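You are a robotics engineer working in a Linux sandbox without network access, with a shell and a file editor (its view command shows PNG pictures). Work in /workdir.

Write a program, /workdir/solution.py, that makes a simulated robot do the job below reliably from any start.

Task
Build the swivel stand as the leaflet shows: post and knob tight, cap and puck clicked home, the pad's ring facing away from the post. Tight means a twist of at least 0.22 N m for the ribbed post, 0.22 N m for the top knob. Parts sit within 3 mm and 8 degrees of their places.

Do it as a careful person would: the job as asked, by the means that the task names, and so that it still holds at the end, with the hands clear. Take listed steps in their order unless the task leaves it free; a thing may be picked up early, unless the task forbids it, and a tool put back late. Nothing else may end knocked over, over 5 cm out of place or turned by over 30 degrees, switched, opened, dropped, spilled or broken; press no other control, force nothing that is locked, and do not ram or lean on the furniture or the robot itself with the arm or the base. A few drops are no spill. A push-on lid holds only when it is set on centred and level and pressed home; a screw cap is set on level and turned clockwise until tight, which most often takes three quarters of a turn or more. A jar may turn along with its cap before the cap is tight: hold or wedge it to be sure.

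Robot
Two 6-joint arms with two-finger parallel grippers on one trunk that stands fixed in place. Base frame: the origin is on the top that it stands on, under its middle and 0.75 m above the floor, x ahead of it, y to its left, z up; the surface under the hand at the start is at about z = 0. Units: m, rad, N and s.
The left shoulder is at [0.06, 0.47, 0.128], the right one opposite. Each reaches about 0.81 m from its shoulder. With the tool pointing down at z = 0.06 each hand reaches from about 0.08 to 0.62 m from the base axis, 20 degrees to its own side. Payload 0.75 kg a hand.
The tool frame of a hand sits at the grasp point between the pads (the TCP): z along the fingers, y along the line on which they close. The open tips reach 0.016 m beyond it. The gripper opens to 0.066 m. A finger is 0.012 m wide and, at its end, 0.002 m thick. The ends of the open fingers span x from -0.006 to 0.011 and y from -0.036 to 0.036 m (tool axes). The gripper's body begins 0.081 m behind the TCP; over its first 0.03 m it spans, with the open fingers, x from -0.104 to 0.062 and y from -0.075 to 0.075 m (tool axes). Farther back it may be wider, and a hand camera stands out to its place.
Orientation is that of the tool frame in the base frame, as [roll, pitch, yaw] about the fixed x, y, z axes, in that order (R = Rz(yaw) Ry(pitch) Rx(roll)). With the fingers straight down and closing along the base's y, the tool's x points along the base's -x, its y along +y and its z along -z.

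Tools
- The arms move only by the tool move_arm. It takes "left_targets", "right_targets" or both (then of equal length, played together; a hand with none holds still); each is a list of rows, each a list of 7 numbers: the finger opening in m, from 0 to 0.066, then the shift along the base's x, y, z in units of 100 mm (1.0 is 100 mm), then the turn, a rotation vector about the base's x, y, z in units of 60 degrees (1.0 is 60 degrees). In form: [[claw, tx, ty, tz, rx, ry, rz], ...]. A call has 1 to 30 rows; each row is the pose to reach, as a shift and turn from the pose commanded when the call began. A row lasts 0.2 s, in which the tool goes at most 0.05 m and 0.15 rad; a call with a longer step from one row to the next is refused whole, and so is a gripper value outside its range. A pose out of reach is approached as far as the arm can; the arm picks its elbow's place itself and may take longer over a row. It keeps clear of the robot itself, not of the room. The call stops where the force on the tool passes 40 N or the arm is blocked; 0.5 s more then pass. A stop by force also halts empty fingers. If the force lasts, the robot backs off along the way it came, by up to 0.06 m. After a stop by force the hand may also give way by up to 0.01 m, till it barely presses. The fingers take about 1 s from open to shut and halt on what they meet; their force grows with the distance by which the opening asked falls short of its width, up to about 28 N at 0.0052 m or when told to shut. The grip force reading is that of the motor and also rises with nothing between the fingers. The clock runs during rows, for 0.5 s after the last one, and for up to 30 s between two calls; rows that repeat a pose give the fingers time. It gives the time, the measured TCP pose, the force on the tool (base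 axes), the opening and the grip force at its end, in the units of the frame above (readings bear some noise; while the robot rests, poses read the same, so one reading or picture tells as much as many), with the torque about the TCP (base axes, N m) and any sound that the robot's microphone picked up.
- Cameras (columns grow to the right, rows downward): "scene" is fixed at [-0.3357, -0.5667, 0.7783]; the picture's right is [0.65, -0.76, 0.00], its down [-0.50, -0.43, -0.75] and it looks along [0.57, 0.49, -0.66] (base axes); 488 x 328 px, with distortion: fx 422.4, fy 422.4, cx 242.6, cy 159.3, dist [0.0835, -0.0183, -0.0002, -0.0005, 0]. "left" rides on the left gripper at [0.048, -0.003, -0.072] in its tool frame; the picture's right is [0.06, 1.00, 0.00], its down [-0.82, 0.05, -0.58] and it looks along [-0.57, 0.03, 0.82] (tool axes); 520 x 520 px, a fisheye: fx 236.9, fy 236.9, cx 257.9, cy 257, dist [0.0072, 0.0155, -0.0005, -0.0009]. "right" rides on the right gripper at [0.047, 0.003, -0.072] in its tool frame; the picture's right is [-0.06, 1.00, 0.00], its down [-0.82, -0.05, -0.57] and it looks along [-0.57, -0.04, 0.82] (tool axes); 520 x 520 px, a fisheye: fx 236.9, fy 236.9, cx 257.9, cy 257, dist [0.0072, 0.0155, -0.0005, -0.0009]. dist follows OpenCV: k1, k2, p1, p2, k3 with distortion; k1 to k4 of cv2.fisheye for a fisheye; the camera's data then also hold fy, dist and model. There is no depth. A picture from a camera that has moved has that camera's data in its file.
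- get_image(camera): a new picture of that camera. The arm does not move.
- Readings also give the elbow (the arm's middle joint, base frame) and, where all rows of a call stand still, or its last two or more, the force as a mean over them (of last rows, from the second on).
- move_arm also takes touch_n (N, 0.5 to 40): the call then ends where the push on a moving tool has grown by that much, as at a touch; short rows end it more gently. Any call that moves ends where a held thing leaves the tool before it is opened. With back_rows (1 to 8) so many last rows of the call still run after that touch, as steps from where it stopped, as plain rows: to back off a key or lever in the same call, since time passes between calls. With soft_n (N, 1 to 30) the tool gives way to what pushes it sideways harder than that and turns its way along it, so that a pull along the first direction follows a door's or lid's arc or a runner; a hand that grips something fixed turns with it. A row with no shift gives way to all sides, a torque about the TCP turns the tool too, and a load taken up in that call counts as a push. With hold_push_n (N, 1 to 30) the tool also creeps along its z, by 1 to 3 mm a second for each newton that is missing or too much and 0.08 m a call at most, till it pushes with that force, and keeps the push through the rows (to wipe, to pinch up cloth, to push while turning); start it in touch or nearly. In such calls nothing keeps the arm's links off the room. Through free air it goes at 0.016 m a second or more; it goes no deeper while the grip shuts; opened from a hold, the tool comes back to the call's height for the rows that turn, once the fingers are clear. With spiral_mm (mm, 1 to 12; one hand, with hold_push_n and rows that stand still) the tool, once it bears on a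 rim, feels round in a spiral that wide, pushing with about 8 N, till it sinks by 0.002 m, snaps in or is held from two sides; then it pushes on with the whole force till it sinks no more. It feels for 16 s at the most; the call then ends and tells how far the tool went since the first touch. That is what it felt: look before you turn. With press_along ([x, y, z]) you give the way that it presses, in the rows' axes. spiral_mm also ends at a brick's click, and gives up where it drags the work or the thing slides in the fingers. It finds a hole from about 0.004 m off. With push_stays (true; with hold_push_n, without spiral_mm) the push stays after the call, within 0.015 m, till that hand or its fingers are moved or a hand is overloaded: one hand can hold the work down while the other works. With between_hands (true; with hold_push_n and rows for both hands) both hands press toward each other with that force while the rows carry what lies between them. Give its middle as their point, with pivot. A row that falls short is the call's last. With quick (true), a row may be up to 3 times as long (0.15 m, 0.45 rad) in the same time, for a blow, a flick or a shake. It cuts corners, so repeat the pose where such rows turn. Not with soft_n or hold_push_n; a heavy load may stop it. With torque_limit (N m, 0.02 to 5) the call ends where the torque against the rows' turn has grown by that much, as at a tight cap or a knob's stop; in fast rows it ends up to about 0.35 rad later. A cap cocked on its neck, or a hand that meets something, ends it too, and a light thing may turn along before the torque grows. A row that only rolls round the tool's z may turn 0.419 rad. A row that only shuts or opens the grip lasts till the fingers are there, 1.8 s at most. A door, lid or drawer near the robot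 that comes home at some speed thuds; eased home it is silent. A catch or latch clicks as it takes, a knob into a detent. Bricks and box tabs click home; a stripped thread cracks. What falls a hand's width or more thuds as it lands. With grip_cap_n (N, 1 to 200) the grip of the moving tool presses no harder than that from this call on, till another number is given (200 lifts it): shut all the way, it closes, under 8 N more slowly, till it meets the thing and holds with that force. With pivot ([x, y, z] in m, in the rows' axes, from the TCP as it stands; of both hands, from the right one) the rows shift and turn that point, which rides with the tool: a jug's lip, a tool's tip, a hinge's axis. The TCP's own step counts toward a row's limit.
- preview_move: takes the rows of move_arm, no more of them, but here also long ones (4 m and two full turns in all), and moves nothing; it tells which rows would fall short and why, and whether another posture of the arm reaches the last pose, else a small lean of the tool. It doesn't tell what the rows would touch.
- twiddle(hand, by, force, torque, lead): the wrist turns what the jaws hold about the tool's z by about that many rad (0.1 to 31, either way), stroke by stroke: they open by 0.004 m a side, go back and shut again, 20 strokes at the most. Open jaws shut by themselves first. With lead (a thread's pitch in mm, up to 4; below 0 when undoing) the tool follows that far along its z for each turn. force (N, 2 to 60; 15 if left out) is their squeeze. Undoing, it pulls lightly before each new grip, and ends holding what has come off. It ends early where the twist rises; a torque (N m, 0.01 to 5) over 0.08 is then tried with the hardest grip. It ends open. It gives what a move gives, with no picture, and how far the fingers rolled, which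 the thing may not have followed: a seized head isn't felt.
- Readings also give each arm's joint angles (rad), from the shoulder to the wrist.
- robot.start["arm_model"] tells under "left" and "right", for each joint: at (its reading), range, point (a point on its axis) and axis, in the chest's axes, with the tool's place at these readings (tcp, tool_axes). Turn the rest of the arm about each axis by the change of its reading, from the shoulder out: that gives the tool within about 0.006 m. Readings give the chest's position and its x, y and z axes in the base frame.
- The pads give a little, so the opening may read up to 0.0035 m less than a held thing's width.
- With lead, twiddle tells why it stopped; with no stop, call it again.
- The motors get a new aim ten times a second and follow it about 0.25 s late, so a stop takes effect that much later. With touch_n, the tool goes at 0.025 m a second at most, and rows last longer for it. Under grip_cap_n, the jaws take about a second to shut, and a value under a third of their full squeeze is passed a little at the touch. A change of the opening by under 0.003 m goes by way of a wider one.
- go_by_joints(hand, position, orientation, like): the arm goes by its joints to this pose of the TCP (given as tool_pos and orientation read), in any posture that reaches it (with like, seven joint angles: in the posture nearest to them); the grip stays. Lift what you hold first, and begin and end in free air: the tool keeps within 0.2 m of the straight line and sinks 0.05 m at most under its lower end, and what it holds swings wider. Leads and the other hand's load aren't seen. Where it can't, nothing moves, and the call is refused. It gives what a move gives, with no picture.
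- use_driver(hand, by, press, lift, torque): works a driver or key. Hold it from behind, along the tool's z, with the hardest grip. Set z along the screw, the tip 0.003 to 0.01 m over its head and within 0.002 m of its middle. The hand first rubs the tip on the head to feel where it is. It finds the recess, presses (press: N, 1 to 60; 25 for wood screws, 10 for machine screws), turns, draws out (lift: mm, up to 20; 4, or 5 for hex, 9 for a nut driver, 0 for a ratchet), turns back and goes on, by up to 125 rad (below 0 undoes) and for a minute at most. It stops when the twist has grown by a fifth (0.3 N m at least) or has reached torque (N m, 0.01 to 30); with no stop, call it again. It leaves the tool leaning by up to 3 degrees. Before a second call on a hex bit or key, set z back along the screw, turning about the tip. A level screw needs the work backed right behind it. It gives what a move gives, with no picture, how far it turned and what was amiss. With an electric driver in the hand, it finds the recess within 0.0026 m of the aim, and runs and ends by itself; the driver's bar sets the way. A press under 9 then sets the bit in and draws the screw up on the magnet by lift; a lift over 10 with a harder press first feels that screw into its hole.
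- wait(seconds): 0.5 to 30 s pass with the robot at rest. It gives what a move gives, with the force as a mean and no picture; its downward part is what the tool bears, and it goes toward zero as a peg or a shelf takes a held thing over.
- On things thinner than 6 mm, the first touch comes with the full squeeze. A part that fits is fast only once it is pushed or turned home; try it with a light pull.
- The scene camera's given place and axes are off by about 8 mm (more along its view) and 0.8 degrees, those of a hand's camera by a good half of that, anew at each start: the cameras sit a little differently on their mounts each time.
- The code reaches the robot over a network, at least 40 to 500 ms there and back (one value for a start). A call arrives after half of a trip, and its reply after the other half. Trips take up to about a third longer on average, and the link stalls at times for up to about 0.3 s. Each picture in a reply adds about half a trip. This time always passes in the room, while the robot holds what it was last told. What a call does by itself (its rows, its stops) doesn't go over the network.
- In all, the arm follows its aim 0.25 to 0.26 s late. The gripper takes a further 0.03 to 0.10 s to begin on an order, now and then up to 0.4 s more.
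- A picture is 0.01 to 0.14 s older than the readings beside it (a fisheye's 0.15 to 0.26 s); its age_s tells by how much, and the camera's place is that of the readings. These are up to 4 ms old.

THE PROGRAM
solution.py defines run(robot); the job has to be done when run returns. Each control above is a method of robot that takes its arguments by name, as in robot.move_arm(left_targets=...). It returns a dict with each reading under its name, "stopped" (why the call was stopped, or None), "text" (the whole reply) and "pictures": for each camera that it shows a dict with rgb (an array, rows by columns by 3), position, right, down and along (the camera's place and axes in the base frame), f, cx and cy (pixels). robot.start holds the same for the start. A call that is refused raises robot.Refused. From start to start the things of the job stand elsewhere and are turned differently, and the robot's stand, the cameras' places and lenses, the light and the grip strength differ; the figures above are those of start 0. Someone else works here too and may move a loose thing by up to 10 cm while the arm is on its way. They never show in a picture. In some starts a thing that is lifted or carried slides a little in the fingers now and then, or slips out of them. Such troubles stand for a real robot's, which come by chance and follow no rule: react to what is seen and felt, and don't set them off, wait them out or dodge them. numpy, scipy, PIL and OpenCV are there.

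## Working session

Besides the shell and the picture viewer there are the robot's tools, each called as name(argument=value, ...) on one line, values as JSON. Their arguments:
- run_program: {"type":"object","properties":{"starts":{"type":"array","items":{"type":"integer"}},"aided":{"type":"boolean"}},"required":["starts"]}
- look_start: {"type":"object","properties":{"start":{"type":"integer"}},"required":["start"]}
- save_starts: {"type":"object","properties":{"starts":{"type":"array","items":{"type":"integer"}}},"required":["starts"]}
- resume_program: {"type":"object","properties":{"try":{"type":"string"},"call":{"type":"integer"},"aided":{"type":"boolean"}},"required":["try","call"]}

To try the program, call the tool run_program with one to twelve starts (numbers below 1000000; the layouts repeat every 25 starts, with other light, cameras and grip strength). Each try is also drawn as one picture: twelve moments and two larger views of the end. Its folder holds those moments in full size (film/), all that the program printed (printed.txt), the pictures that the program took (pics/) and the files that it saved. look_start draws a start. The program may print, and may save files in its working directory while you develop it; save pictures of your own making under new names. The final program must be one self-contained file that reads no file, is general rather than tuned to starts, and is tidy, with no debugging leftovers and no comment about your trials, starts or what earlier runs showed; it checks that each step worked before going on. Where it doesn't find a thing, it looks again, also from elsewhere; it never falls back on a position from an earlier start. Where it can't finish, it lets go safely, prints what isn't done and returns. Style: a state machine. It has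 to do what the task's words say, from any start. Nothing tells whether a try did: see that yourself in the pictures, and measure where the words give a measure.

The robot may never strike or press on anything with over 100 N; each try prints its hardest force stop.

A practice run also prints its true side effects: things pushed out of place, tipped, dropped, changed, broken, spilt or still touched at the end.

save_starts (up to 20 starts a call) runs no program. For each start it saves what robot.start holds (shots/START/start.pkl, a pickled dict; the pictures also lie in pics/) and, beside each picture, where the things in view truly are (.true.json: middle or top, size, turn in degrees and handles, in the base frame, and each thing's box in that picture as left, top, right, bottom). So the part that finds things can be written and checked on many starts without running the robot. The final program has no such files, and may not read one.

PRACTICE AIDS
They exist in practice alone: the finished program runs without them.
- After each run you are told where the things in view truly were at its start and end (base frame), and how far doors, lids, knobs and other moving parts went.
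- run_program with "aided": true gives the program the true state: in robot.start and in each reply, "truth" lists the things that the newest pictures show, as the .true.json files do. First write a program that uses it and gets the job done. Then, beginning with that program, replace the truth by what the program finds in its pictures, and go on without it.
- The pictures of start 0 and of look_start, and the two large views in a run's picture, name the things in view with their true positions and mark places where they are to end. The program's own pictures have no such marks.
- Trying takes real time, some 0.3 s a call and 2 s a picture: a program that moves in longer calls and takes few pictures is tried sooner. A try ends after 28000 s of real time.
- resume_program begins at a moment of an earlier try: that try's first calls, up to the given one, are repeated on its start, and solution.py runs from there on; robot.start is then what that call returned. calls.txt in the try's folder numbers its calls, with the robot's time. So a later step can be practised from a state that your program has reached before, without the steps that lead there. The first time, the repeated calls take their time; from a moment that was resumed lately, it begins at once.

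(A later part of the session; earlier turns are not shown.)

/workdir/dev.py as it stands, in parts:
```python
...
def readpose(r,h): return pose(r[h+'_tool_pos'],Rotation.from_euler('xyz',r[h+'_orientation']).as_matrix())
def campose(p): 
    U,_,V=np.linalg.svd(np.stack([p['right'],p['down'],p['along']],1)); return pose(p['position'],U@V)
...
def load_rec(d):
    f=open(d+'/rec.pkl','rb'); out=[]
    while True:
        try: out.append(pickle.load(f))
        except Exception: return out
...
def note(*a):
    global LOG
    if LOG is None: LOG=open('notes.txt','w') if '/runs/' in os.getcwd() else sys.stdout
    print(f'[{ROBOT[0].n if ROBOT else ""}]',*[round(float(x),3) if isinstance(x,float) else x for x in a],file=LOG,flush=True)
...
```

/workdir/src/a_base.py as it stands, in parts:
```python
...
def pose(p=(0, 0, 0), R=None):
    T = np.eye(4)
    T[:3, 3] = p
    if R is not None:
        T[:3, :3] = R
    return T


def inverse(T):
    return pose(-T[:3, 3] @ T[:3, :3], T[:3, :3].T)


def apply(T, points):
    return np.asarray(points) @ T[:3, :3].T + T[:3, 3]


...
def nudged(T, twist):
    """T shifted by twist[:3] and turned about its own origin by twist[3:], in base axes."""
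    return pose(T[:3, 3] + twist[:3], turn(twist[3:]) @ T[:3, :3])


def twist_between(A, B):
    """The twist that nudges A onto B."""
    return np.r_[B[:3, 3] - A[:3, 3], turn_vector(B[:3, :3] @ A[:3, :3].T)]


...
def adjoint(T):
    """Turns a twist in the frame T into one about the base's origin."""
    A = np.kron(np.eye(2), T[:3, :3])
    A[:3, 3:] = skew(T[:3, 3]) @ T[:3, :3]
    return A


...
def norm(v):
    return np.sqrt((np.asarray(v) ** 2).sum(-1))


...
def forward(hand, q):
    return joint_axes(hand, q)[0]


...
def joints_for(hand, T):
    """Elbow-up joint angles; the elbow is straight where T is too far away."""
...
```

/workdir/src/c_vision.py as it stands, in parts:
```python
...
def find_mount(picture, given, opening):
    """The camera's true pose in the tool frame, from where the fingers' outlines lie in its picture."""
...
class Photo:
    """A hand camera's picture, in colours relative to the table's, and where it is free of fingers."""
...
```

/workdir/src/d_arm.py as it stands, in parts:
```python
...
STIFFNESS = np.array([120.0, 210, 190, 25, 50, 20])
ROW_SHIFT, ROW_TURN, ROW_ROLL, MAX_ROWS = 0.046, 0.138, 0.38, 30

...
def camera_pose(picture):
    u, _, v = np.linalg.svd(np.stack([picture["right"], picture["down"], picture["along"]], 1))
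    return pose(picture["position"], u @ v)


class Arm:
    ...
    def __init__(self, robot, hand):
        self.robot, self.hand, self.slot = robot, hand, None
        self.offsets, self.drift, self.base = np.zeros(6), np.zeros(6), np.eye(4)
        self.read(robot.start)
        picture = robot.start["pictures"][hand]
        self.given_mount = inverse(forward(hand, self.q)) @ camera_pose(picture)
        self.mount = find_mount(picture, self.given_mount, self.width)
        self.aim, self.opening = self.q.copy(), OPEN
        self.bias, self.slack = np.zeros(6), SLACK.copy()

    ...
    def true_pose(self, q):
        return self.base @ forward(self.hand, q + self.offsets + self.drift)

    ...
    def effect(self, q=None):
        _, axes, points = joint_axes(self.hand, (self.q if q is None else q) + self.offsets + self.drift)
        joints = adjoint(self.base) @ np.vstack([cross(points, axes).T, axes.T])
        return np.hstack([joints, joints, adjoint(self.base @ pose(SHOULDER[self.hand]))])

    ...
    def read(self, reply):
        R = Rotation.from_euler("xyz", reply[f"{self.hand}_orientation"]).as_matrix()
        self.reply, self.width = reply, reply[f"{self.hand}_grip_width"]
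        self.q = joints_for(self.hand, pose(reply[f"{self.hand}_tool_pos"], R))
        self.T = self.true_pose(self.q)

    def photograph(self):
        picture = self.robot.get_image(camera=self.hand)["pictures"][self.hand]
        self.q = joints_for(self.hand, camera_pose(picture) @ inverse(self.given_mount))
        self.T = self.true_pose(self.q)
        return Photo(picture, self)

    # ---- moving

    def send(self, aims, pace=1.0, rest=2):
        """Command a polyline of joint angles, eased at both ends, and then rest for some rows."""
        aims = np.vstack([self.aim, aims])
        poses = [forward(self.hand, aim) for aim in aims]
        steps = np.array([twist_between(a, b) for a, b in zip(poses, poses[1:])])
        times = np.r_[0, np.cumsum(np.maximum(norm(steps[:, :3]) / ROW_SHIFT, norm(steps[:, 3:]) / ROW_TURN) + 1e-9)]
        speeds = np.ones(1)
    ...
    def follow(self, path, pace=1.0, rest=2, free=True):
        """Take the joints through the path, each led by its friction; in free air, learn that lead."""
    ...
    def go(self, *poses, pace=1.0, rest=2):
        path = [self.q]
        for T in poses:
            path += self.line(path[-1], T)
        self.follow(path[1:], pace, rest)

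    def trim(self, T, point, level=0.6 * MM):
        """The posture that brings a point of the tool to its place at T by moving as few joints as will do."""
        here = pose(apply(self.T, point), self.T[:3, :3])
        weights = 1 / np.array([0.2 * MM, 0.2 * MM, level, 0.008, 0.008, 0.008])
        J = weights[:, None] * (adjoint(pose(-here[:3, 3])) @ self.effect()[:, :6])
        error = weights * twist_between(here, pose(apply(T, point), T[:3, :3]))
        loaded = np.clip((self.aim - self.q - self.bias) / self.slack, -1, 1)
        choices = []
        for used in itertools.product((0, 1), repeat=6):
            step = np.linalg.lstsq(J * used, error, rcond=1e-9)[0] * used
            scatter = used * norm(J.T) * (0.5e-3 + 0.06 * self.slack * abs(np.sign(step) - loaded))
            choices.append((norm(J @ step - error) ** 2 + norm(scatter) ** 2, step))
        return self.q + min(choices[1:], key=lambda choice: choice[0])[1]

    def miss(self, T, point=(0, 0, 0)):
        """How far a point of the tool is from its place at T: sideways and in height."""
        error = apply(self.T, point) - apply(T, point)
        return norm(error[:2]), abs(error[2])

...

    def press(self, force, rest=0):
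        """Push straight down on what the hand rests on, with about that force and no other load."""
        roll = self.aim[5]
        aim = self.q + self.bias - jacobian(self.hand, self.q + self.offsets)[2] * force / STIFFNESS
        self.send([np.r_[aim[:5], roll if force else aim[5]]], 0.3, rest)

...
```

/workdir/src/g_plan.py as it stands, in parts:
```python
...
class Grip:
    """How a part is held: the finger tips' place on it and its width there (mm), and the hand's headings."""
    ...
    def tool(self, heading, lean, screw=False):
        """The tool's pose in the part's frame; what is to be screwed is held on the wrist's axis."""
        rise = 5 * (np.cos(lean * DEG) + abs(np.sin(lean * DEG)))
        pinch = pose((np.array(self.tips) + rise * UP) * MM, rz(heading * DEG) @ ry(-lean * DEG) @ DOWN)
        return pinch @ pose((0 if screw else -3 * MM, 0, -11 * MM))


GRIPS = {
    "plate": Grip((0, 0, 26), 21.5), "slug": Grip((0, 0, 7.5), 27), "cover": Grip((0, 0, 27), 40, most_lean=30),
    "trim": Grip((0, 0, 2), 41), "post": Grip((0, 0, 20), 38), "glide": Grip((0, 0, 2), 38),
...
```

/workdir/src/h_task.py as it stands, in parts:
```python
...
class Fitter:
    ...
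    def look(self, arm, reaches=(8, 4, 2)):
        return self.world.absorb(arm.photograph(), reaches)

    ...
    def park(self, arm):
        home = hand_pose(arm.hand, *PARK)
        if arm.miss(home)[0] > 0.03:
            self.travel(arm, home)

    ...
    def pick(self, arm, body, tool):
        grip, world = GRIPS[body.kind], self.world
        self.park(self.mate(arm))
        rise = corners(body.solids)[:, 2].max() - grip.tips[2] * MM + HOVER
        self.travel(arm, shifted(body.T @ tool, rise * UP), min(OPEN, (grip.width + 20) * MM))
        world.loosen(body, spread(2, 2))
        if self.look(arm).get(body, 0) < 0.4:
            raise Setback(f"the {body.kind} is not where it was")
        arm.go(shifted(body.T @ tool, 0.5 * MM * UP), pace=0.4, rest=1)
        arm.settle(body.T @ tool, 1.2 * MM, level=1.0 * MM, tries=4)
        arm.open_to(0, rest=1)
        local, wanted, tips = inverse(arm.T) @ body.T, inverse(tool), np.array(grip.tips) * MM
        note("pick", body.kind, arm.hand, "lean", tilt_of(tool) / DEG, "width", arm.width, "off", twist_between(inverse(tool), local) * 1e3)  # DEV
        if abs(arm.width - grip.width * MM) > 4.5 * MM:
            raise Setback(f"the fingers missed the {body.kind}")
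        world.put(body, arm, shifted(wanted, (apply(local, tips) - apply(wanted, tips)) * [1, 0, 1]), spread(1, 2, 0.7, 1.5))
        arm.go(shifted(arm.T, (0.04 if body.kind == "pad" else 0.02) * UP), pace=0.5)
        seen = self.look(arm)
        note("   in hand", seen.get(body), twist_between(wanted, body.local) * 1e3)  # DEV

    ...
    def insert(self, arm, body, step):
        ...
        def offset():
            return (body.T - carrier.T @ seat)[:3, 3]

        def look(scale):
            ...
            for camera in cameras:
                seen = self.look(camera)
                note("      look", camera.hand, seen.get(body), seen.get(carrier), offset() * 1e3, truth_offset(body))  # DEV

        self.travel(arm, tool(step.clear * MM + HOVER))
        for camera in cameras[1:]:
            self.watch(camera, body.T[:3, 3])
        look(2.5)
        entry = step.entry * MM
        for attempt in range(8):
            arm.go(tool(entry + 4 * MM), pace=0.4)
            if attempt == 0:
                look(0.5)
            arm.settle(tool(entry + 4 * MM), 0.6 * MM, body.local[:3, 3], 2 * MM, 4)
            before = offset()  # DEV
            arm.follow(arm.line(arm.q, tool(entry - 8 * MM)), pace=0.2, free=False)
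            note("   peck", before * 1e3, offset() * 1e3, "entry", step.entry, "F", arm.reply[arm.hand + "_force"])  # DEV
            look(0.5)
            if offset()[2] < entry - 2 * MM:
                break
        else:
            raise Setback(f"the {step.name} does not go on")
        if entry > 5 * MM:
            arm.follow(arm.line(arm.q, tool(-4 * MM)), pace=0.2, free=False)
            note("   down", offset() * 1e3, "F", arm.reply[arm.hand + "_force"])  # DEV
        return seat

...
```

```bash
cd /workdir; grep -v CHECK runs/013_start0/notes.txt | cut -c1-150|head -32; echo; grep -v CHECK runs/013_start5/notes.txt | cut -c1-150 | head -30; echo; grep -v CHECK runs/013_start13/notes.txt | cut -c1-150 | head -20
```

```text
[45] pick glide right lean 0.0 width 0.036 off [ -0.78   0.13  -0.47  -4.75 -12.14  -4.58]
[47]    in hand 0.704 [-0.63 -0.   -0.71 -1.93 -3.93 -0.02]
[54]    set down 0.852 est-true [-0.3  0.3  0. ] tilt 0.0/0
[60] pick socket right lean 0.0 width 0.019 off [-0.34  0.33  0.03 -5.53 -3.09  4.59]
[62]    in hand 0.698 [-1.18 -0.08 -0.29  3.96 16.75  6.46]
[69]    set down 0.819 est-true [-1.4  2.2  0. ] tilt 0.0/0
[78] pick plate left lean 0.0 width 0.021 off [ 1.29  0.66  0.42 -0.95 -3.64  0.91]
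[80]    in hand 0.724 [ 1.84 -0.17  0.16 -3.38 -1.59 -0.69]
[87]    set down 0.841 est-true [-2.9  0.6  0. ] tilt 0.0/0
[95] pick slug left lean 0.0 width 0.027 off [ 0.23 -0.45  0.31  2.97 -2.25  4.03]
[97]    in hand 0.542 [ 0.69 -0.01  0.35 -0.12 -0.8  -0.  ]
[99]       look left 0.962 0.772 [ 2.07  2.47 17.39] est-true [-3.4  1.   1.4] tilt 1.1/0
[101]       look left 1.0 0.719 [ 2.29 -0.49  9.54] est-true [-3.2  1.1  1.5] tilt 0.3/1
[106]    peck [0.43 0.03 6.78] [-0.6  -1.78  3.73] entry 4.5 F [-0.4, 2.3, 12.3]
[107]       look left 0.374 0.722 [ 1.02 -2.55  4.27] est-true [-3.5  0.9  4.3] tilt 0.4/11
[113]    peck [ 0.43 -1.46 10.27] [-0.7  -1.12  3.56] entry 4.5 F [-0.2, 0.0, 14.8]
[114]       look left 0.451 0.694 [ 0.75 -1.63  3.51] est-true [-2.5  0.8  3.5] tilt 0.6/12
[120]    peck [ 0.53 -0.51  7.4 ] [-1.19 -0.74  2.69] entry 4.5 F [-0.6, 1.1, 12.5]
[121]       look left 0.521 0.679 [ 0.4  -0.82  2.88] est-true [-2.9  0.5  2.9] tilt 0.1/10
[124]    peck [ 0.16 -0.23  9.96] [-0.79 -1.59  2.72] entry 4.5 F [0.0, 2.2, 14.2]
[125]       look left 0.403 0.684 [ 0.66 -1.5   2.97] est-true [-2.5  0.6  3. ] tilt 0.3/11
[129]    peck [0.24 0.04 8.86] [-1.01 -1.53  2.56] entry 4.5 F [0.3, -0.2, 13.7]
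[130]       look left 0.502 0.67 [ 0.45 -1.29  2.56] est-true [-2.7  0.7  2.6] tilt 0.4/10
[133]    peck [-0.33  0.42  9.34] [-1.02 -0.59  1.99] entry 4.5 F [-0.6, 3.8, 14.3]
[134]       look left 0.555 0.678 [ 0.17 -0.37  2.04] est-true [-2.8  0.5  2. ] tilt 0.4/8
[138]    seen 0.64 [ 0.31 -0.14  0.12 -6.05  7.22 -0.01] ([0.185, 0.035, 0.015], [0.008, 0.022], -164.0, 0)
[146] pick slug left lean 0.0 width 0.027 off [ -1.6    1.16  -1.84  -3.24 -16.74  -0.47]
[148]    in hand 0.729 [ -0.78  -0.09  -2.09   1.18 -26.62   0.1 ]
[150]       look left 0.896 0.757 [ 4.27  2.34 20.41] est-true [-2.4  0.6  1.4] tilt 0.5/1
[152]       look left 0.978 0.678 [1.15 1.22 6.36] est-true [-1.4  0.5  1.4] tilt 0.6/2
[155]    peck [-0.58  0.08  7.16] [-1.19 -3.58  5.48] entry 4.5 F [-0.5, 2.2, 8.3]
[156]       look left 0.927 0.697 [ 0.57 -4.69  5.85] est-true [-2.   0.6  1.9] tilt 1.1/1

[44] pick glide right lean 0.0 width 0.037 off [ 0.83 -0.32  0.57 -4.86 -0.83 -0.85]
[46]    in hand 0.789 [ -0.1   -0.09   0.35   3.88 -13.24  -0.07]
[53]    set down 0.858 est-true [ 1.9 -0.7  0. ] tilt 0.0/0
[61] pick cap left lean 0.0 width 0.017 off [ 0.47 -0.82  0.82  1.2  -3.01 -5.07]
[63]    in hand 0.769 [ 1.23 -0.1   0.79  0.64 -5.46 -0.05]
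[70]    set down 0.897 None
[75] pick plate left lean 0.0 width 0.021 off [ 0.77  0.73  0.07  2.01 -7.77  3.26]
[77]    in hand 0.699 [ 1.7  -0.14 -0.14  3.27 -9.54 -5.49]
[84]    set down 0.865 est-true [ 3.2 -1.5  0. ] tilt 0.0/0
[90] pick slug right lean 0.0 width 0.026 off [-1.64 -0.51 -1.24  1.85 -1.11 11.85]
[92]    in hand 0.526 [-1.6   0.04 -1.23 -1.76 -3.45 -0.04]
[94]       look right 0.847 0.736 [-0.59 -4.95 17.32] est-true [ 2.2 -2.   1.3] tilt 0.9/1
[96]       look right 0.844 0.716 [ 0.84  2.24 11.78] est-true [ 2.8 -1.9  1.8] tilt 0.3/1
[101]    peck [0.75 1.42 6.84] [-1.17  1.17  1.32] entry 4.5 F [-0.9, 0.3, 13.6]
[102]       look right 0.898 0.67 [-0.21  0.02  1.54] est-true [ 2.7 -2.   1.5] tilt 1.3/0
[106]    seen 0.815 [-0.05  0.2   0.69 10.11 -5.08  0.06] ([0.216, 0.027, 0.015], [0.008, 0.022], -72.0, 0)
[113] pick slug left lean 0.0 width 0.027 off [-0.29  0.16 -0.21  0.23 -5.08 -4.02]
[115]    in hand 0.536 [ 0.76 -0.02  0.02 -2.    2.06  0.01]
[117]       look left 0.968 0.737 [ 2.22  0.57 19.97] est-true [ 3.1 -0.   1. ] tilt 1.9/0
[119]       look left 1.0 0.74 [ 0.54 -1.85 10.84] est-true [ 2.5 -0.5  1.8] tilt 0.1/1
[122]    peck [-0.42  0.07  6.98] [-0.05 -3.22  4.97] entry 4.5 F [-0.4, -0.6, 14.0]
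[123]       look left 0.665 0.727 [ 1.2  -3.57  5.36] est-true [ 2.3 -0.4  2.4] tilt 1.4/4
[126]    peck [-0.02 -0.43  8.18] [-0.16 -1.25  3.25] entry 4.5 F [-0.8, 2.0, 10.8]
[127]       look left 0.513 0.732 [ 0.95 -2.17  3.81] est-true [ 2.3 -0.8  4.8] tilt 0.8/12
[131]    peck [ 0.4  -0.21  8.72] [-0.06 -2.65  3.86] entry 4.5 F [-0.4, -1.5, 10.6]
[132]       look left 0.537 0.712 [ 1.38 -3.08  4.08] est-true [ 2.9 -0.9  5.1] tilt 0.5/12
[137]    peck [-0.36 -0.23  9.01] [-0.75 -2.09  3.36] entry 4.5 F [-1.4, -0.2, 10.1]
[138]       look left 0.478 0.735 [ 0.57 -2.53  3.54] est-true [ 3.3 -1.3  4.5] tilt 0.6/13
[141]    peck [-0.26 -0.07  9.16] [ 0.71 -4.15  4.21] entry 4.5 F [0.0, -0.1, 12.3]
[142]       look left 0.474 0.726 [ 2.03 -4.37  4.18] est-true [ 2.8 -1.2  4.2] tilt 0.9/13

[42] pick plate left lean 0.0 width 0.021 off [-0.7  -0.42 -0.94  2.23  2.45  5.47]
[44]    in hand 0.729 [-1.26 -0.04 -1.33 -2.88 -2.15  3.12]
[51]    set down 0.855 est-true [0.9 0.6 0. ] tilt 0.0/0
[58] pick slug right lean 0.0 width 0.027 off [ 0.42  0.51  1.56 -4.07 -7.39  0.13]
[60]    in hand 0.577 [ 0.13 -0.15  1.5   2.56 11.54 -0.08]
[62]       look right 0.703 0.708 [-3.6   2.75 21.68] est-true [ 1.1  0.4 -0.3] tilt 2.0/1
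[64]       look right 0.731 0.69 [ 0.67 -1.13  8.21] est-true [0.2 0.6 0.2] tilt 0.4/1
[68]    peck [0.15 0.43 7.67] [ 1.33 -0.84 -0.29] entry 4.5 F [0.8, 5.5, 9.8]
[69]       look right 0.685 0.635 [0.28 0.2  0.28] est-true [0.8 0.  0.3] tilt 0.5/0
[73]    seen 0.357 [-0.12  0.04  0.26  0.84 -6.58 -0.03] ([0.178, 0.046, 0.015], [0.008, 0.022], -121.0, 0)
[80] pick slug right lean 0.0 width 0.026 off [ 1.   -0.52  3.34  6.7   0.03 -5.  ]
[82]    in hand 0.563 [ 1.46 -0.14  3.32  0.46 -2.09 -0.17]
[84]       look right 0.953 0.675 [-0.81  2.2  22.25] est-true [ 0.5 -0.6  1.2] tilt 0.9/0
[86]       look right 0.959 0.632 [-1.43  1.09  9.13] est-true [0.  0.1 2.1] tilt 0.3/1
[91]    peck [0.13 0.52 7.55] [-1.29  0.09  3.45] entry 4.5 F [-0.7, -1.3, 12.9]
[92]       look right 0.0 0.637 [-1.43  0.76  3.26] est-true [-0.9 -0.5  4.3] tilt 0.2/9
[98]    peck [ 1.21 -1.2   8.36] [-0.19  1.1   3.95] entry 4.5 F [0.2, -0.4, 12.9]
[99]       look right 0.0 0.676 [-0.33  1.01  3.74] est-true [-0.8 -0.7  4.7] tilt 0.3/11
[104]    peck [-0.17 -0.46  7.84] [-0.4   1.32  3.72] entry 4.5 F [-0.3, 1.4, 11.5]
[105]       look right 0.372 0.661 [-1.14  0.91  3.47] est-true [-1.5 -0.5  4.5] tilt 0.5/10
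```

```bash
cd /workdir && export OPENBLAS_NUM_THREADS=1 && cat > tmp/j.py <<'EOF'
import sys; sys.path.insert(0,'/workdir')
from dev import *
np.set_printoptions(precision=1)
def aims(d):
    L=load_rec(d); A={}; out=[]
    for k,name,kw,r in L:
        if name=='go_by_joints': A[kw['hand']]=pose(kw['position'],Rotation.from_euler('xyz',kw['orientation']).as_matrix())
        if name=='move_arm':
            for h in HANDS:
                if h+'_targets' in kw:
                    rows=np.array(kw[h+'_targets']); w=rows[-1]; A[h]=nudged(A[h],np.r_[w[1:4]/10,w[4:]*60*DEG])
                    out.append((k,h,len(rows),joints_for(h,A[h]),joints_for(h,readpose(r,h)),r))
    return out
if __name__=='__main__':
    d,a,b=sys.argv[1],int(sys.argv[2]),int(sys.argv[3]); last={}
    for k,h,n,aim,q,r in aims('runs/'+d):
        if a<=k<=b and h in last:
            la,lq=last[h]; print(k,n,'daim',(aim-la)[:5]*1e3,'dq',(q-lq)[:5]*1e3,'aim-q',(aim-q)[:5]*1e3,'dp',(forward(h,q)-forward(h,lq))[:3,3]*1e3,'F',r[h+'_force'])
        last[h]=aim,q
    print(q)
EOF
python tmp/j.py 013_start0 149 175; python tmp/j.py 013_start5 116 141
```

```text
149 18 daim [ 439.2 -223.2  423.4  -27.  -174.9] dq [ 430.6 -257.5  413.3  -28.5 -172.7] aim-q [ 4.8 -8.7 -4.  -0.2  0.1] dp [-223.1  -32.4   14.6] F [-0.6, 0.4, 1.7]
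151 5 daim [ 11.3  25.8  -3.9 -10.  -19.3] dq [ 10.   29.9  -1.6  -6.8 -13.5] aim-q [  6.  -12.9  -6.3  -3.4  -5.7] dp [ -3.4  -1.4 -14.3] F [-1.1, 5.4, -0.2]
153 3 daim [  0.  -23.    0.   11.1   3.3] dq [ 2.3 -0.1 -3.   4.5  3.5] aim-q [  3.7 -35.8  -3.3   3.2  -6. ] dp [-1.9 -0.6  0.9] F [1.3, -6.1, -2.2]
154 2 daim [  0.   -3.2   0.  -16.3  -8.9] dq [  0.6  -1.1   1.3  -9.2 -11.3] aim-q [  3.1 -37.9  -4.6  -3.8  -3.6] dp [ 1.8 -1.6  0.1] F [1.4, -5.2, -1.9]
155 7 daim [ -5.3  41.4   9.   12.2 -25.3] dq [  0.    3.8  -1.2   6.  -16. ] aim-q [ -2.2  -0.3   5.6   2.4 -12.9] dp [-0.4 -3.4 -1.5] F [-0.5, 2.2, 8.3]
157 7 daim [  6.6 -38.4 -37.1 -10.8  46.2] dq [  1.1  -1.4 -16.5  -5.   33. ] aim-q [  3.3 -37.3 -15.   -3.4   0.3] dp [0.  1.5 5.3] F [0.5, -0.8, -4.0]
158 2 daim [  0.    0.   19.   -5.6 -10.1] dq [ -0.4  -2.3  11.4  -4.  -14.9] aim-q [  3.7 -35.   -7.4  -5.    5. ] dp [ 0.9  0.5 -2.1] F [1.4, -8.4, -3.1]
159 2 daim [ 0.   0.   0.  -0.4  5.3] dq [-0.1 -0.9  0.4 -4.2 16.3] aim-q [  3.8 -34.1  -7.8  -1.2  -6. ] dp [0.1 3.4 0.3] F [-0.4, -1.2, -2.6]
160 2 daim [ 0.  -0.   3.4  7.9 -9.3] dq [  1.   -0.4   0.4   3.  -10.6] aim-q [  2.8 -33.7  -4.8   3.8  -4.7] dp [-0.6 -2.2  0.1] F [0.7, -3.5, -2.6]
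161 7 daim [ -4.8  41.3  10.7   4.9 -25.9] dq [ -0.3   5.4   5.9   2.2 -20.9] aim-q [-1.6  2.2 -0.1  6.5 -9.7] dp [ 0.2 -1.9 -4.3] F [-0.4, 5.7, 9.5]
163 6 daim [  8.4  -8.9 -37.  -17.8  46.6] dq [  3.    5.4 -19.7  -9.8  34.9] aim-q [  3.8 -12.2 -17.4  -1.5   2. ] dp [0.  1.5 2.8] F [-1.0, 6.8, -1.2]
164 7 daim [  0.1  15.8  26.   -0.2 -33.6] dq [  1.6   3.2   4.9  -2.7 -20.9] aim-q [  2.3   0.4   3.7   1.  -10.8] dp [ 0.2 -2.4 -3. ] F [0.0, 1.8, 11.1]
166 7 daim [  4.5 -34.1 -37.8 -10.6  48.4] dq [  4.7   1.  -22.4  -9.   39.1] aim-q [  2.1 -34.7 -11.7  -0.6  -1.5] dp [-0.9  1.   5.8] F [0.8, -1.4, -3.8]
167 2 daim [  0.    0.   17.1  -3.4 -10.9] dq [ 0.1 -0.7  8.7 -2.  -9. ] aim-q [  2.  -34.   -3.2  -1.9  -3.4] dp [ 0.2  0.8 -2.1] F [1.8, -8.4, -0.3]
168 2 daim [ 0.   0.   2.1 -1.2  0. ] dq [ 0.2  0.3  4.2  0.4 -2.2] aim-q [  1.8 -34.3  -5.3  -3.5  -1.1] dp [-0.3  0.8 -1.3] F [1.9, -8.9, -1.5]
169 7 daim [ -3.4  41.2   7.8   9.2 -24.6] dq [ -0.7   3.1   6.3   2.1 -11.9] aim-q [ -0.8   3.8  -3.8   3.6 -13.8] dp [-0.  -0.2 -3.3] F [0.7, 2.7, 10.3]
171 5 daim [  7.   -9.8 -31.5 -17.6  43.6] dq [  1.2   1.2 -13.3 -10.6  24. ] aim-q [  4.9  -7.1 -22.   -3.3   5.8] dp [1.2 1.1 3.2] F [-0.7, 7.6, -0.6]
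172 2 daim [ 0.   0.6 -2.  11.6 -0. ] dq [ 1.7  3.2 -8.1  5.   6.4] aim-q [  3.2  -9.6 -15.9   3.2  -0.6] dp [-1.6 -1.2  0.7] F [-1.3, 5.8, -0.7]
173 2 daim [  0.    1.2  -0.  -10.8  -3.6] dq [-0.1  0.8 -3.3 -3.   2. ] aim-q [  3.3  -9.3 -12.6  -4.6  -6.2] dp [ 0.7 -0.4  0.5] F [-1.0, 6.4, -0.3]
174 7 daim [  1.7  16.4  24.   -2.6 -31.4] dq [  2.1   3.9   6.4  -5.  -24. ] aim-q [  3.    3.2   5.   -2.2 -13.6] dp [ 0.4 -2.5 -3.8] F [-1.1, 3.0, 10.5]
[ 1.4  0.6  1.3 -0.   1.3 -0.9]
116 12 daim [649.8 -96.3 187.5  -1.2 -62.8] dq [ 648.7 -120.1  172.9   -2.4  -60.3] aim-q [-0.9 -8.2 -7.  -0.   1.1] dp [-267.7 -131.9    8.6] F [-0.2, 2.0, 1.3]
118 6 daim [  5.9  39.7 -43.5  10.9  22.6] dq [  1.5  40.5 -33.    8.   23.9] aim-q [  3.5  -9.  -17.4   2.8  -0.2] dp [-1.5 -3.2 -9.2] F [-2.0, 8.0, -1.1]
120 2 daim [ 0.   7.   0.   0.  10.6] dq [0.1 1.9 1.9 0.2 3.5] aim-q [  3.4  -3.8 -19.4   2.5   7. ] dp [-0.5  1.4 -1.3] F [-0.6, 4.5, -0.8]
121 2 daim [ 0.   0.8  0.  -7.6 -8.4] dq [-0.2  7.  -3.  -2.8  1.4] aim-q [  3.6 -10.1 -16.4  -2.3  -2.9] dp [ 0.6  0.1 -2.4] F [-1.3, 5.8, -0.1]
122 7 daim [ -7.1   9.4  34.6   7.8 -42.9] dq [ -0.4  -1.4   9.1   3.  -28.4] aim-q [ -3.    0.8   9.1   2.5 -17.4] dp [ 0.5 -2.8 -2. ] F [-0.4, -0.6, 14.0]
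124 6 daim [ -1.9  -7.8 -43.2   3.5  59.6] dq [ -1.    3.6 -16.9   4.9  41.1] aim-q [ -4.  -10.6 -17.3   1.1   1.2] dp [-1.4  2.7  3.3] F [-2.3, 7.4, -0.7]
125 2 daim [  0.    0.    0.  -10.6  -6.8] dq [-0.   0.2 -0.1 -6.9 -4.4] aim-q [ -4.  -10.8 -17.2  -2.6  -1.2] dp [ 1.5 -0.5 -0.2] F [-1.7, 7.4, -0.3]
126 7 daim [ -2.4  16.3  27.5   9.5 -32.2] dq [ -1.    5.2   9.    3.9 -20.3] aim-q [ -5.3   0.3   1.4   3.  -13. ] dp [-0.  -0.7 -4.9] F [-0.8, 2.0, 10.8]
128 6 daim [ -1.2 -33.5 -31.9   1.9  45.7] dq [ -0.5  -0.7 -14.8   3.   36.8] aim-q [ -6.  -32.5 -15.7   1.9  -4.1] dp [-1.1  2.2  4.7] F [-0.6, 1.9, -4.9]
129 2 daim [ 0.  -0.6  0.  -9.2 -3. ] dq [-0.8  0.5 -1.3 -7.9 -7.5] aim-q [ -5.2 -33.6 -14.4   0.6   0.4] dp [ 2.3 -1.3 -0.1] F [0.5, -1.4, -2.5]
130 2 daim [ 0.  -0.4  0.   6.   4.7] dq [ 0.7 -1.7  0.8  1.5  3.3] aim-q [ -5.9 -32.3 -15.2   5.2   1.8] dp [-0.8  0.6  0.6] F [0.1, 0.0, -3.7]
131 8 daim [ -2.1  38.4  26.3   6.5 -37.1] dq [ -1.8   5.8   7.5   9.  -25. ] aim-q [ -6.3   0.3   3.5   2.7 -10.2] dp [-0.2 -2.2 -4.8] F [-0.4, -1.5, 10.6]
133 6 daim [  9.  -40.9 -12.1  -5.   32.3] dq [ 1.2 -7.3 -1.1 -2.4 18.7] aim-q [  1.5 -33.3  -7.5   0.2   3.4] dp [-0.9  2.6  3.8] F [1.2, -6.8, -2.3]
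134 2 daim [-0.  -2.5  0.  -4.  -0. ] dq [-0.2 -2.3  1.3 -0.6 -0.9] aim-q [  1.7 -33.4  -8.8  -3.2   4.3] dp [0.2 0.1 0.7] F [1.6, -5.4, -2.1]
135 2 daim [ 0.   0.   0.  -2.3 -7.7] dq [-0.1 -0.9 -0.4 -4.2 -4.8] aim-q [  1.8 -32.5  -8.4  -1.3   1.4] dp [ 1.1 -0.9  0.4] F [-0.7, -1.4, -3.4]
136 2 daim [0.  0.  0.  7.2 5.8] dq [ 0.1 -0.4 -0.1  3.1  3.9] aim-q [  1.7 -32.1  -8.3   2.8   3.3] dp [-0.8  0.5  0.3] F [0.8, -5.9, -2.6]
137 7 daim [ -9.1  42.   12.3   2.2 -30.4] dq [ -0.4  11.1   1.7   5.  -16. ] aim-q [ -7.   -1.2   2.4   0.  -11. ] dp [-0.2 -1.8 -5.6] F [-1.4, -0.2, 10.1]
139 6 daim [  6.7 -36.7 -29.2  -4.   41.8] dq [-0.8 -5.  -7.9 -4.7 29.8] aim-q [  0.5 -32.9 -18.9   0.8   1. ] dp [0.3 3.1 4.7] F [-0.4, 0.9, -4.1]
140 2 daim [ 0.  -1.3  0.  -1.1 -6.5] dq [ 0.7 -0.6 -3.4 -0.8 -0.9] aim-q [ -0.2 -33.6 -15.6   0.5  -4.6] dp [ 0.2 -1.3  1.1] F [-1.0, 0.8, -3.8]
141 8 daim [ -7.7  41.6  22.9   6.2 -32. ] dq [ -3.2   7.9   3.9   7.4 -28.9] aim-q [-4.7  0.1  3.5 -0.7 -7.7] dp [ 1.2 -3.7 -4.9] F [0.0, -0.1, 12.3]
[1.3 0.5 1.5 0.1 1.2 0.3]
```

```bash
cd /workdir && export OPENBLAS_NUM_THREADS=1 && cat > tmp/k.py <<'EOF'
import sys; sys.path.insert(0,'/workdir')
from dev import *
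np.set_printoptions(precision=1)
for d in ('013_start0','013_start5'):
    L=load_rec('runs/'+d); M={h:inverse(readpose(L[0][3],h))@campose(L[0][3]['pictures'][h]) for h in HANDS}
    for (k0,n0,kw0,r0),(k,n,kw,r) in zip(L,L[1:]):
        if n=='get_image' and n0=='move_arm' and (k<16 or 90<k<130):
            h=kw['camera']; T=campose(r['pictures'][h])@inverse(M[h]); T0=readpose(r0,h)
            print(k,h,twist_between(T0,T)*1e3,(joints_for(h,T)-joints_for(h,T0))*1e3,'q vs joints',(joints_for(h,T0)-np.delete(r0[h+'_joint angles'],2))*1e3,'J6 %.2f'%r0[h+'_joint angles'][6])
EOF
python tmp/k.py
```

```text
5 left [ 1.3 -0.3  0.4  1.5 -0.3  0.1] [-2.4  3.4 -6.  -0.8  3.9 -2.3] q vs joints [ 1.1 -1.6  0.6 -0.7 -1.2  1.6] J6 -0.19
7 left [ 1.   0.2  0.3  2.1  0.3 -0.3] [-1.6  3.8 -7.2 -0.9  5.4 -2.1] q vs joints [ 1.  -1.4  2.7 -0.7 -1.8  0.6] J6 0.17
9 left [ 0.1 -0.4  0.2  1.4 -0.2 -0.6] [ 0.9  2.1 -4.1 -1.1  2.8 -0.1] q vs joints [-0.1 -2.8  3.6  0.1 -2.   0.6] J6 0.79
11 left [ 0.8 -0.1  0.2  1.7  0.6  0.4] [-0.2  3.9 -6.3 -1.2  3.7  0.2] q vs joints [ 0.7 -0.7 -0.6  0.4 -0.9  0.2] J6 -0.59
13 left [-0.4  0.3  0.2  0.5  1.5 -0.2] [-0.6 -0.3 -0.3 -0.2  2.1 -0.8] q vs joints [-0.3 -0.7  1.2 -0.7 -2.1  1.6] J6 0.32
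15 left [-0.2 -0.6  0.4 -1.3  0.6  0.8] [ 1.5 -0.2 -1.1  1.3  1.6  2.2] q vs joints [ 2.1 -0.4  0.4 -1.4 -1.8  1.8] J6 1.25
97 left [ 1.1  0.4  0.3  0.6 -0.8  0.1] [-2.3  0.6 -2.2 -1.3  1.6 -1.4] q vs joints [-0.  -0.5 -0.4  0.3  0.1  0.4] J6 0.06
99 left [ 1.5 -0.2  0.1  0.7 -1.3  0.2] [-2.3  1.8 -3.6 -1.6  2.2 -1.2] q vs joints [ 0.5  0.4 -0.   0.2  0.5  0.4] J6 -0.05
101 left [ 1.5 -0.3  0.2  0.8 -0.1  0.5] [-2.8  2.5 -4.8 -0.5  3.2 -1.9] q vs joints [ 0.1 -1.1  0.2 -0.8 -0.2  0.2] J6 -0.05
107 left [ 1.2 -0.4  0.2  1.8  0.1 -0.2] [-2.   3.  -5.7 -0.7  4.6 -1.6] q vs joints [-1.  -0.9  2.5  0.  -2.5 -0.4] J6 -0.05
114 left [ 1.8 -0.2  0.   0.7  0.5 -0.6] [-3.6  2.7 -4.6  0.1  3.  -4.1] q vs joints [ 0.3 -0.8  0.8 -0.3 -0.4  2.7] J6 -0.05
121 left [ 1.3 -0.3  0.3  1.  -1.3 -0.9] [-1.8  1.8 -4.3 -1.9  3.2 -1.7] q vs joints [-0.5  0.4  2.1 -0.4 -1.7  0.9] J6 -0.05
125 left [ 1.6  0.   0.3  0.7 -0.5  0.4] [-3.1  1.2 -3.1 -0.9  2.6 -2.1] q vs joints [ 1.   1.4 -0.6 -1.2 -0.3  1. ] J6 -0.04
5 left [ 1.5 -0.3  0.1  1.2  0.3  1.3] [-3.1  3.7 -5.3 -0.2  2.8 -1.8] q vs joints [ 1.2  0.5  0.9 -0.7 -2.1  0.7] J6 -0.19
7 left [ 1.2 -0.1  0.4  0.7 -0.6  0.3] [-1.7  4.  -8.3 -0.9  4.6 -1.6] q vs joints [ 0.2 -0.   0.6 -0.4 -0.9  0.5] J6 0.17
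9 left [ 0.1  0.1  0.1 -0.7 -0.9  0.4] [-0.2 -1.   1.3 -0.2 -1.4  0.3] q vs joints [ 0.5  1.  -0.2 -2.1  1.5  0.8] J6 0.79
11 left [ 1.4 -0.2  0.5  1.8 -0.8  0.4] [-0.2  4.9 -8.6 -1.9  3.7  0.2] q vs joints [-0.3 -1.7  0.7  1.3 -2.2  1.1] J6 -0.59
13 left [-0.3  0.   0.3  1.   0.8  0.2] [ 0.6 -0.4 -0.7 -1.   2.1  0.7] q vs joints [-1.1 -1.1  1.8  0.6 -2.6  1.3] J6 0.33
15 left [-0.6 -0.4  0.1  0.5 -0.4 -0.1] [ 2.7 -1.7  1.1 -0.5  0.3  2.7] q vs joints [-0.4 -0.8 -0.7 -0.4 -0.4  0.9] J6 1.25
92 right [ 0.5 -1.  -0.2  0.2  0.3 -0.9] [-2.5 -0.8  2.1  0.5 -1.1 -1.9] q vs joints [-0.7 -0.3 -0.1 -1.9 -0.9  0.6] J6 0.07
94 right [ 1.1 -1.2 -0.3  0.6 -0.2 -0.1] [-2.7 -3.1  6.6  0.1 -3.9 -2.8] q vs joints [ 0.7  1.2 -0.3  0.8  1.   1.3] J6 0.02
96 right [ 1.1 -1.  -0.1 -0.5  0.2  0.2] [-2.6 -1.8  3.7  0.  -1.2 -2.9] q vs joints [ 0.8 -1.6  2.4 -0.1 -2.1  1.7] J6 0.01
102 right [ 0.7 -1.   0.   1.4  0.1  0.9] [-2.  -3.8  7.   0.6 -4.3 -3.3] q vs joints [-0.7 -0.1 -2.1 -0.5  0.3  1.3] J6 0.02
106 right [ 1.1 -1.4 -0.1  0.3 -0.   0.1] [-2.8 -4.   7.5  0.2 -3.7 -3.2] q vs joints [-0.1  0.5 -0.3 -0.6 -0.1  1.2] J6 0.02
109 left [ 1.  -0.2  0.2  0.7  0.   0.1] [-0.8  3.  -6.1 -0.6  3.6 -0.3] q vs joints [-0.2  0.4  0.8 -0.5 -0.8  0.9] J6 -0.08
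115 left [ 1.4 -0.1  0.1  0.6 -0.4 -0.3] [-1.2  3.9 -7.  -0.9  3.3 -1. ] q vs joints [-0.5 -0.7  1.3  0.1 -1.1  2.6] J6 -0.09
117 left [ 1.   0.1  0.   1.5 -0.5  0.9] [-1.8  1.3 -2.2 -1.1  2.3 -0.3] q vs joints [ 0.2  0.2 -0.8 -0.3 -0.4 -0.6] J6 0.28
119 left [ 1.1 -0.1  0.2  1.1  0.2 -0.6] [-2.2  1.8 -3.6 -0.3  3.1 -2.5] q vs joints [ 0.7 -1.3  1.1 -1.3 -0.5  2.7] J6 0.29
123 left [ 1.4 -0.4  0.3 -0.7  0.3 -0.5] [-2.9  1.5 -3.6  0.3  1.7 -3.5] q vs joints [ 1.2  1.1 -0.8 -0.8  0.1  2.9] J6 0.28
127 left [ 1.1 -0.1  0.3  0.8  0.4  0.9] [-2.3  1.3 -3.3  0.1  2.9 -1.3] q vs joints [-0.8 -0.9  1.2 -0.9 -0.6 -0.2] J6 0.28
```

```bash
cd /workdir && export OPENBLAS_NUM_THREADS=1 && python - <<'EOF'
p='src/d_arm.py'; s=open(p).read()
s=s.replace('''        self.given_mount = inverse(forward(hand, self.q)) @ camera_pose(picture)
        self.mount = find_mount(picture, self.given_mount, self.width)''','''        self.mount = find_mount(picture, inverse(forward(hand, self.q)) @ camera_pose(picture), self.width)''')
a=s.index('    def photograph'); b=s.index('    # ---- moving')
s=s[:a]+'''    def photograph(self):
        return Photo(self.robot.get_image(camera=self.hand)["pictures"][self.hand], self)

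'''+s[b:]
a=s.index('    def trim'); b=s.index('    def press')
s=s[:a]+'''    def trim(self, q, T, point, level, exact=()):
        """The joint steps from q that bring a point of the tool to its place at T. Each joint that moves
        lands a little off, so as few as will do are moved."""
        now = self.true_pose(q)
        here = pose(apply(now, point), now[:3, :3])
        weights = 1 / np.array([0.2 * MM, 0.2 * MM, level, 0.008, 0.008, 0.008])
        J = weights[:, None] * (adjoint(pose(-here[:3, 3])) @ self.effect(q)[:, :6])
        error = weights * twist_between(here, pose(apply(T, point), T[:3, :3]))
        loaded = np.clip((self.aim - self.q - self.bias) / self.slack, -1, 1)
        rough, choices = np.isin(range(6), exact, invert=True), []
        for used in itertools.product((0, 1), repeat=6):
            if any(used * rough):
                step = np.linalg.lstsq(J * used, error, rcond=1e-9)[0] * used
                scatter = used * rough * norm(J.T) * (0.5e-3 + 0.06 * self.slack * abs(np.sign(step) - loaded))
                choices.append((norm(J @ step - error) ** 2 + norm(scatter) ** 2, step))
        return min(choices, key=lambda choice: choice[0])[1]

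    def is_at(self, q, T, point, within, level):
        now = self.true_pose(q)
        error = apply(now, point) - apply(T, point)
        return norm(error[:2]) < within and abs(error[2]) < level and norm(twist_between(now, T)[3:]) < 0.02

    def settle(self, T, point, within, level):
        for _ in range(8):
            if self.is_at(self.q, T, point, within, level):
                return
            self.follow([self.q + self.trim(self.q, T, point, level * 0.2 * MM / within)], rest=1)

    def swung(self, q, point, height):
        """The posture in which the shoulder alone has brought a point of the tool to that height."""
        for _ in range(3):
            place = apply(self.true_pose(q), point)
            q = q + SHOULDER_ONLY * (place[2] - height) / norm(place[:2] - SHOULDER[self.hand][:2])
        return q

    def swing_to(self, point, height):
        """Raise or lower by one joint, so that the way is the same however friction delays it."""
        self.follow([self.swung(self.q, point, height)], pace=0.15, rest=1, free=False)

    def line_up(self, T, point, within):
        """Trim the other joints until a swing of the shoulder will bring the point to its place at T."""
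        for attempt in range(12):
            q = self.swung(self.q, point, apply(T, point)[2])
            if self.is_at(q, T, point, within * (1 + attempt / 10), MM):
                return
            self.follow([self.q + self.trim(q, T, point, 0.2 * MM, exact=[1]) * (1 - SHOULDER_ONLY)], rest=1)

'''+s[b:]
s=s.replace('ROW_SHIFT, ROW_TURN,','SHOULDER_ONLY = np.eye(6)[1]\nROW_SHIFT, ROW_TURN,',1)
open(p,'w').write(s)
p='src/h_task.py'; s=open(p).read()
s=s.replace('if arm.miss(home)[0] > 0.03:','if norm(arm.T[:3, 3] - home[:3, 3]) > 0.04:')
s=s.replace('arm.settle(body.T @ tool, 1.2 * MM, level=1.0 * MM, tries=4)','arm.settle(body.T @ tool, PINCH, 1.2 * MM, 1.0 * MM)')
a=s.index('        entry = step.entry * MM'); b=s.index('            note("   peck"')
s=s[:a]+'''        entry = step.entry * MM
        arm.go(tool(entry + 7 * MM), pace=0.4)
        arm.line_up(tool(entry), body.local[:3, 3], 1.2 * MM)
        look(0.5)
        for attempt in range(8):
            foot, level = body.local[:3, 3], (carrier.T @ seat)[2, 3] + entry
            if attempt:
                arm.swing_to(foot, level + 5 * MM)
            arm.line_up(tool(entry), foot, 0.4 * MM)
            before = offset()  # DEV
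            arm.swing_to(foot, level - 6 * MM)
'''+s[b:]
open(p,'w').write(s)
p='src/g_plan.py'; s=open(p).read()
s=s.replace('"slug": Grip((0, 0, 7.5), 27)','"slug": Grip((0, 0, 6.5), 27)')
open(p,'w').write(s)
EOF
```

```text
(no output)
```

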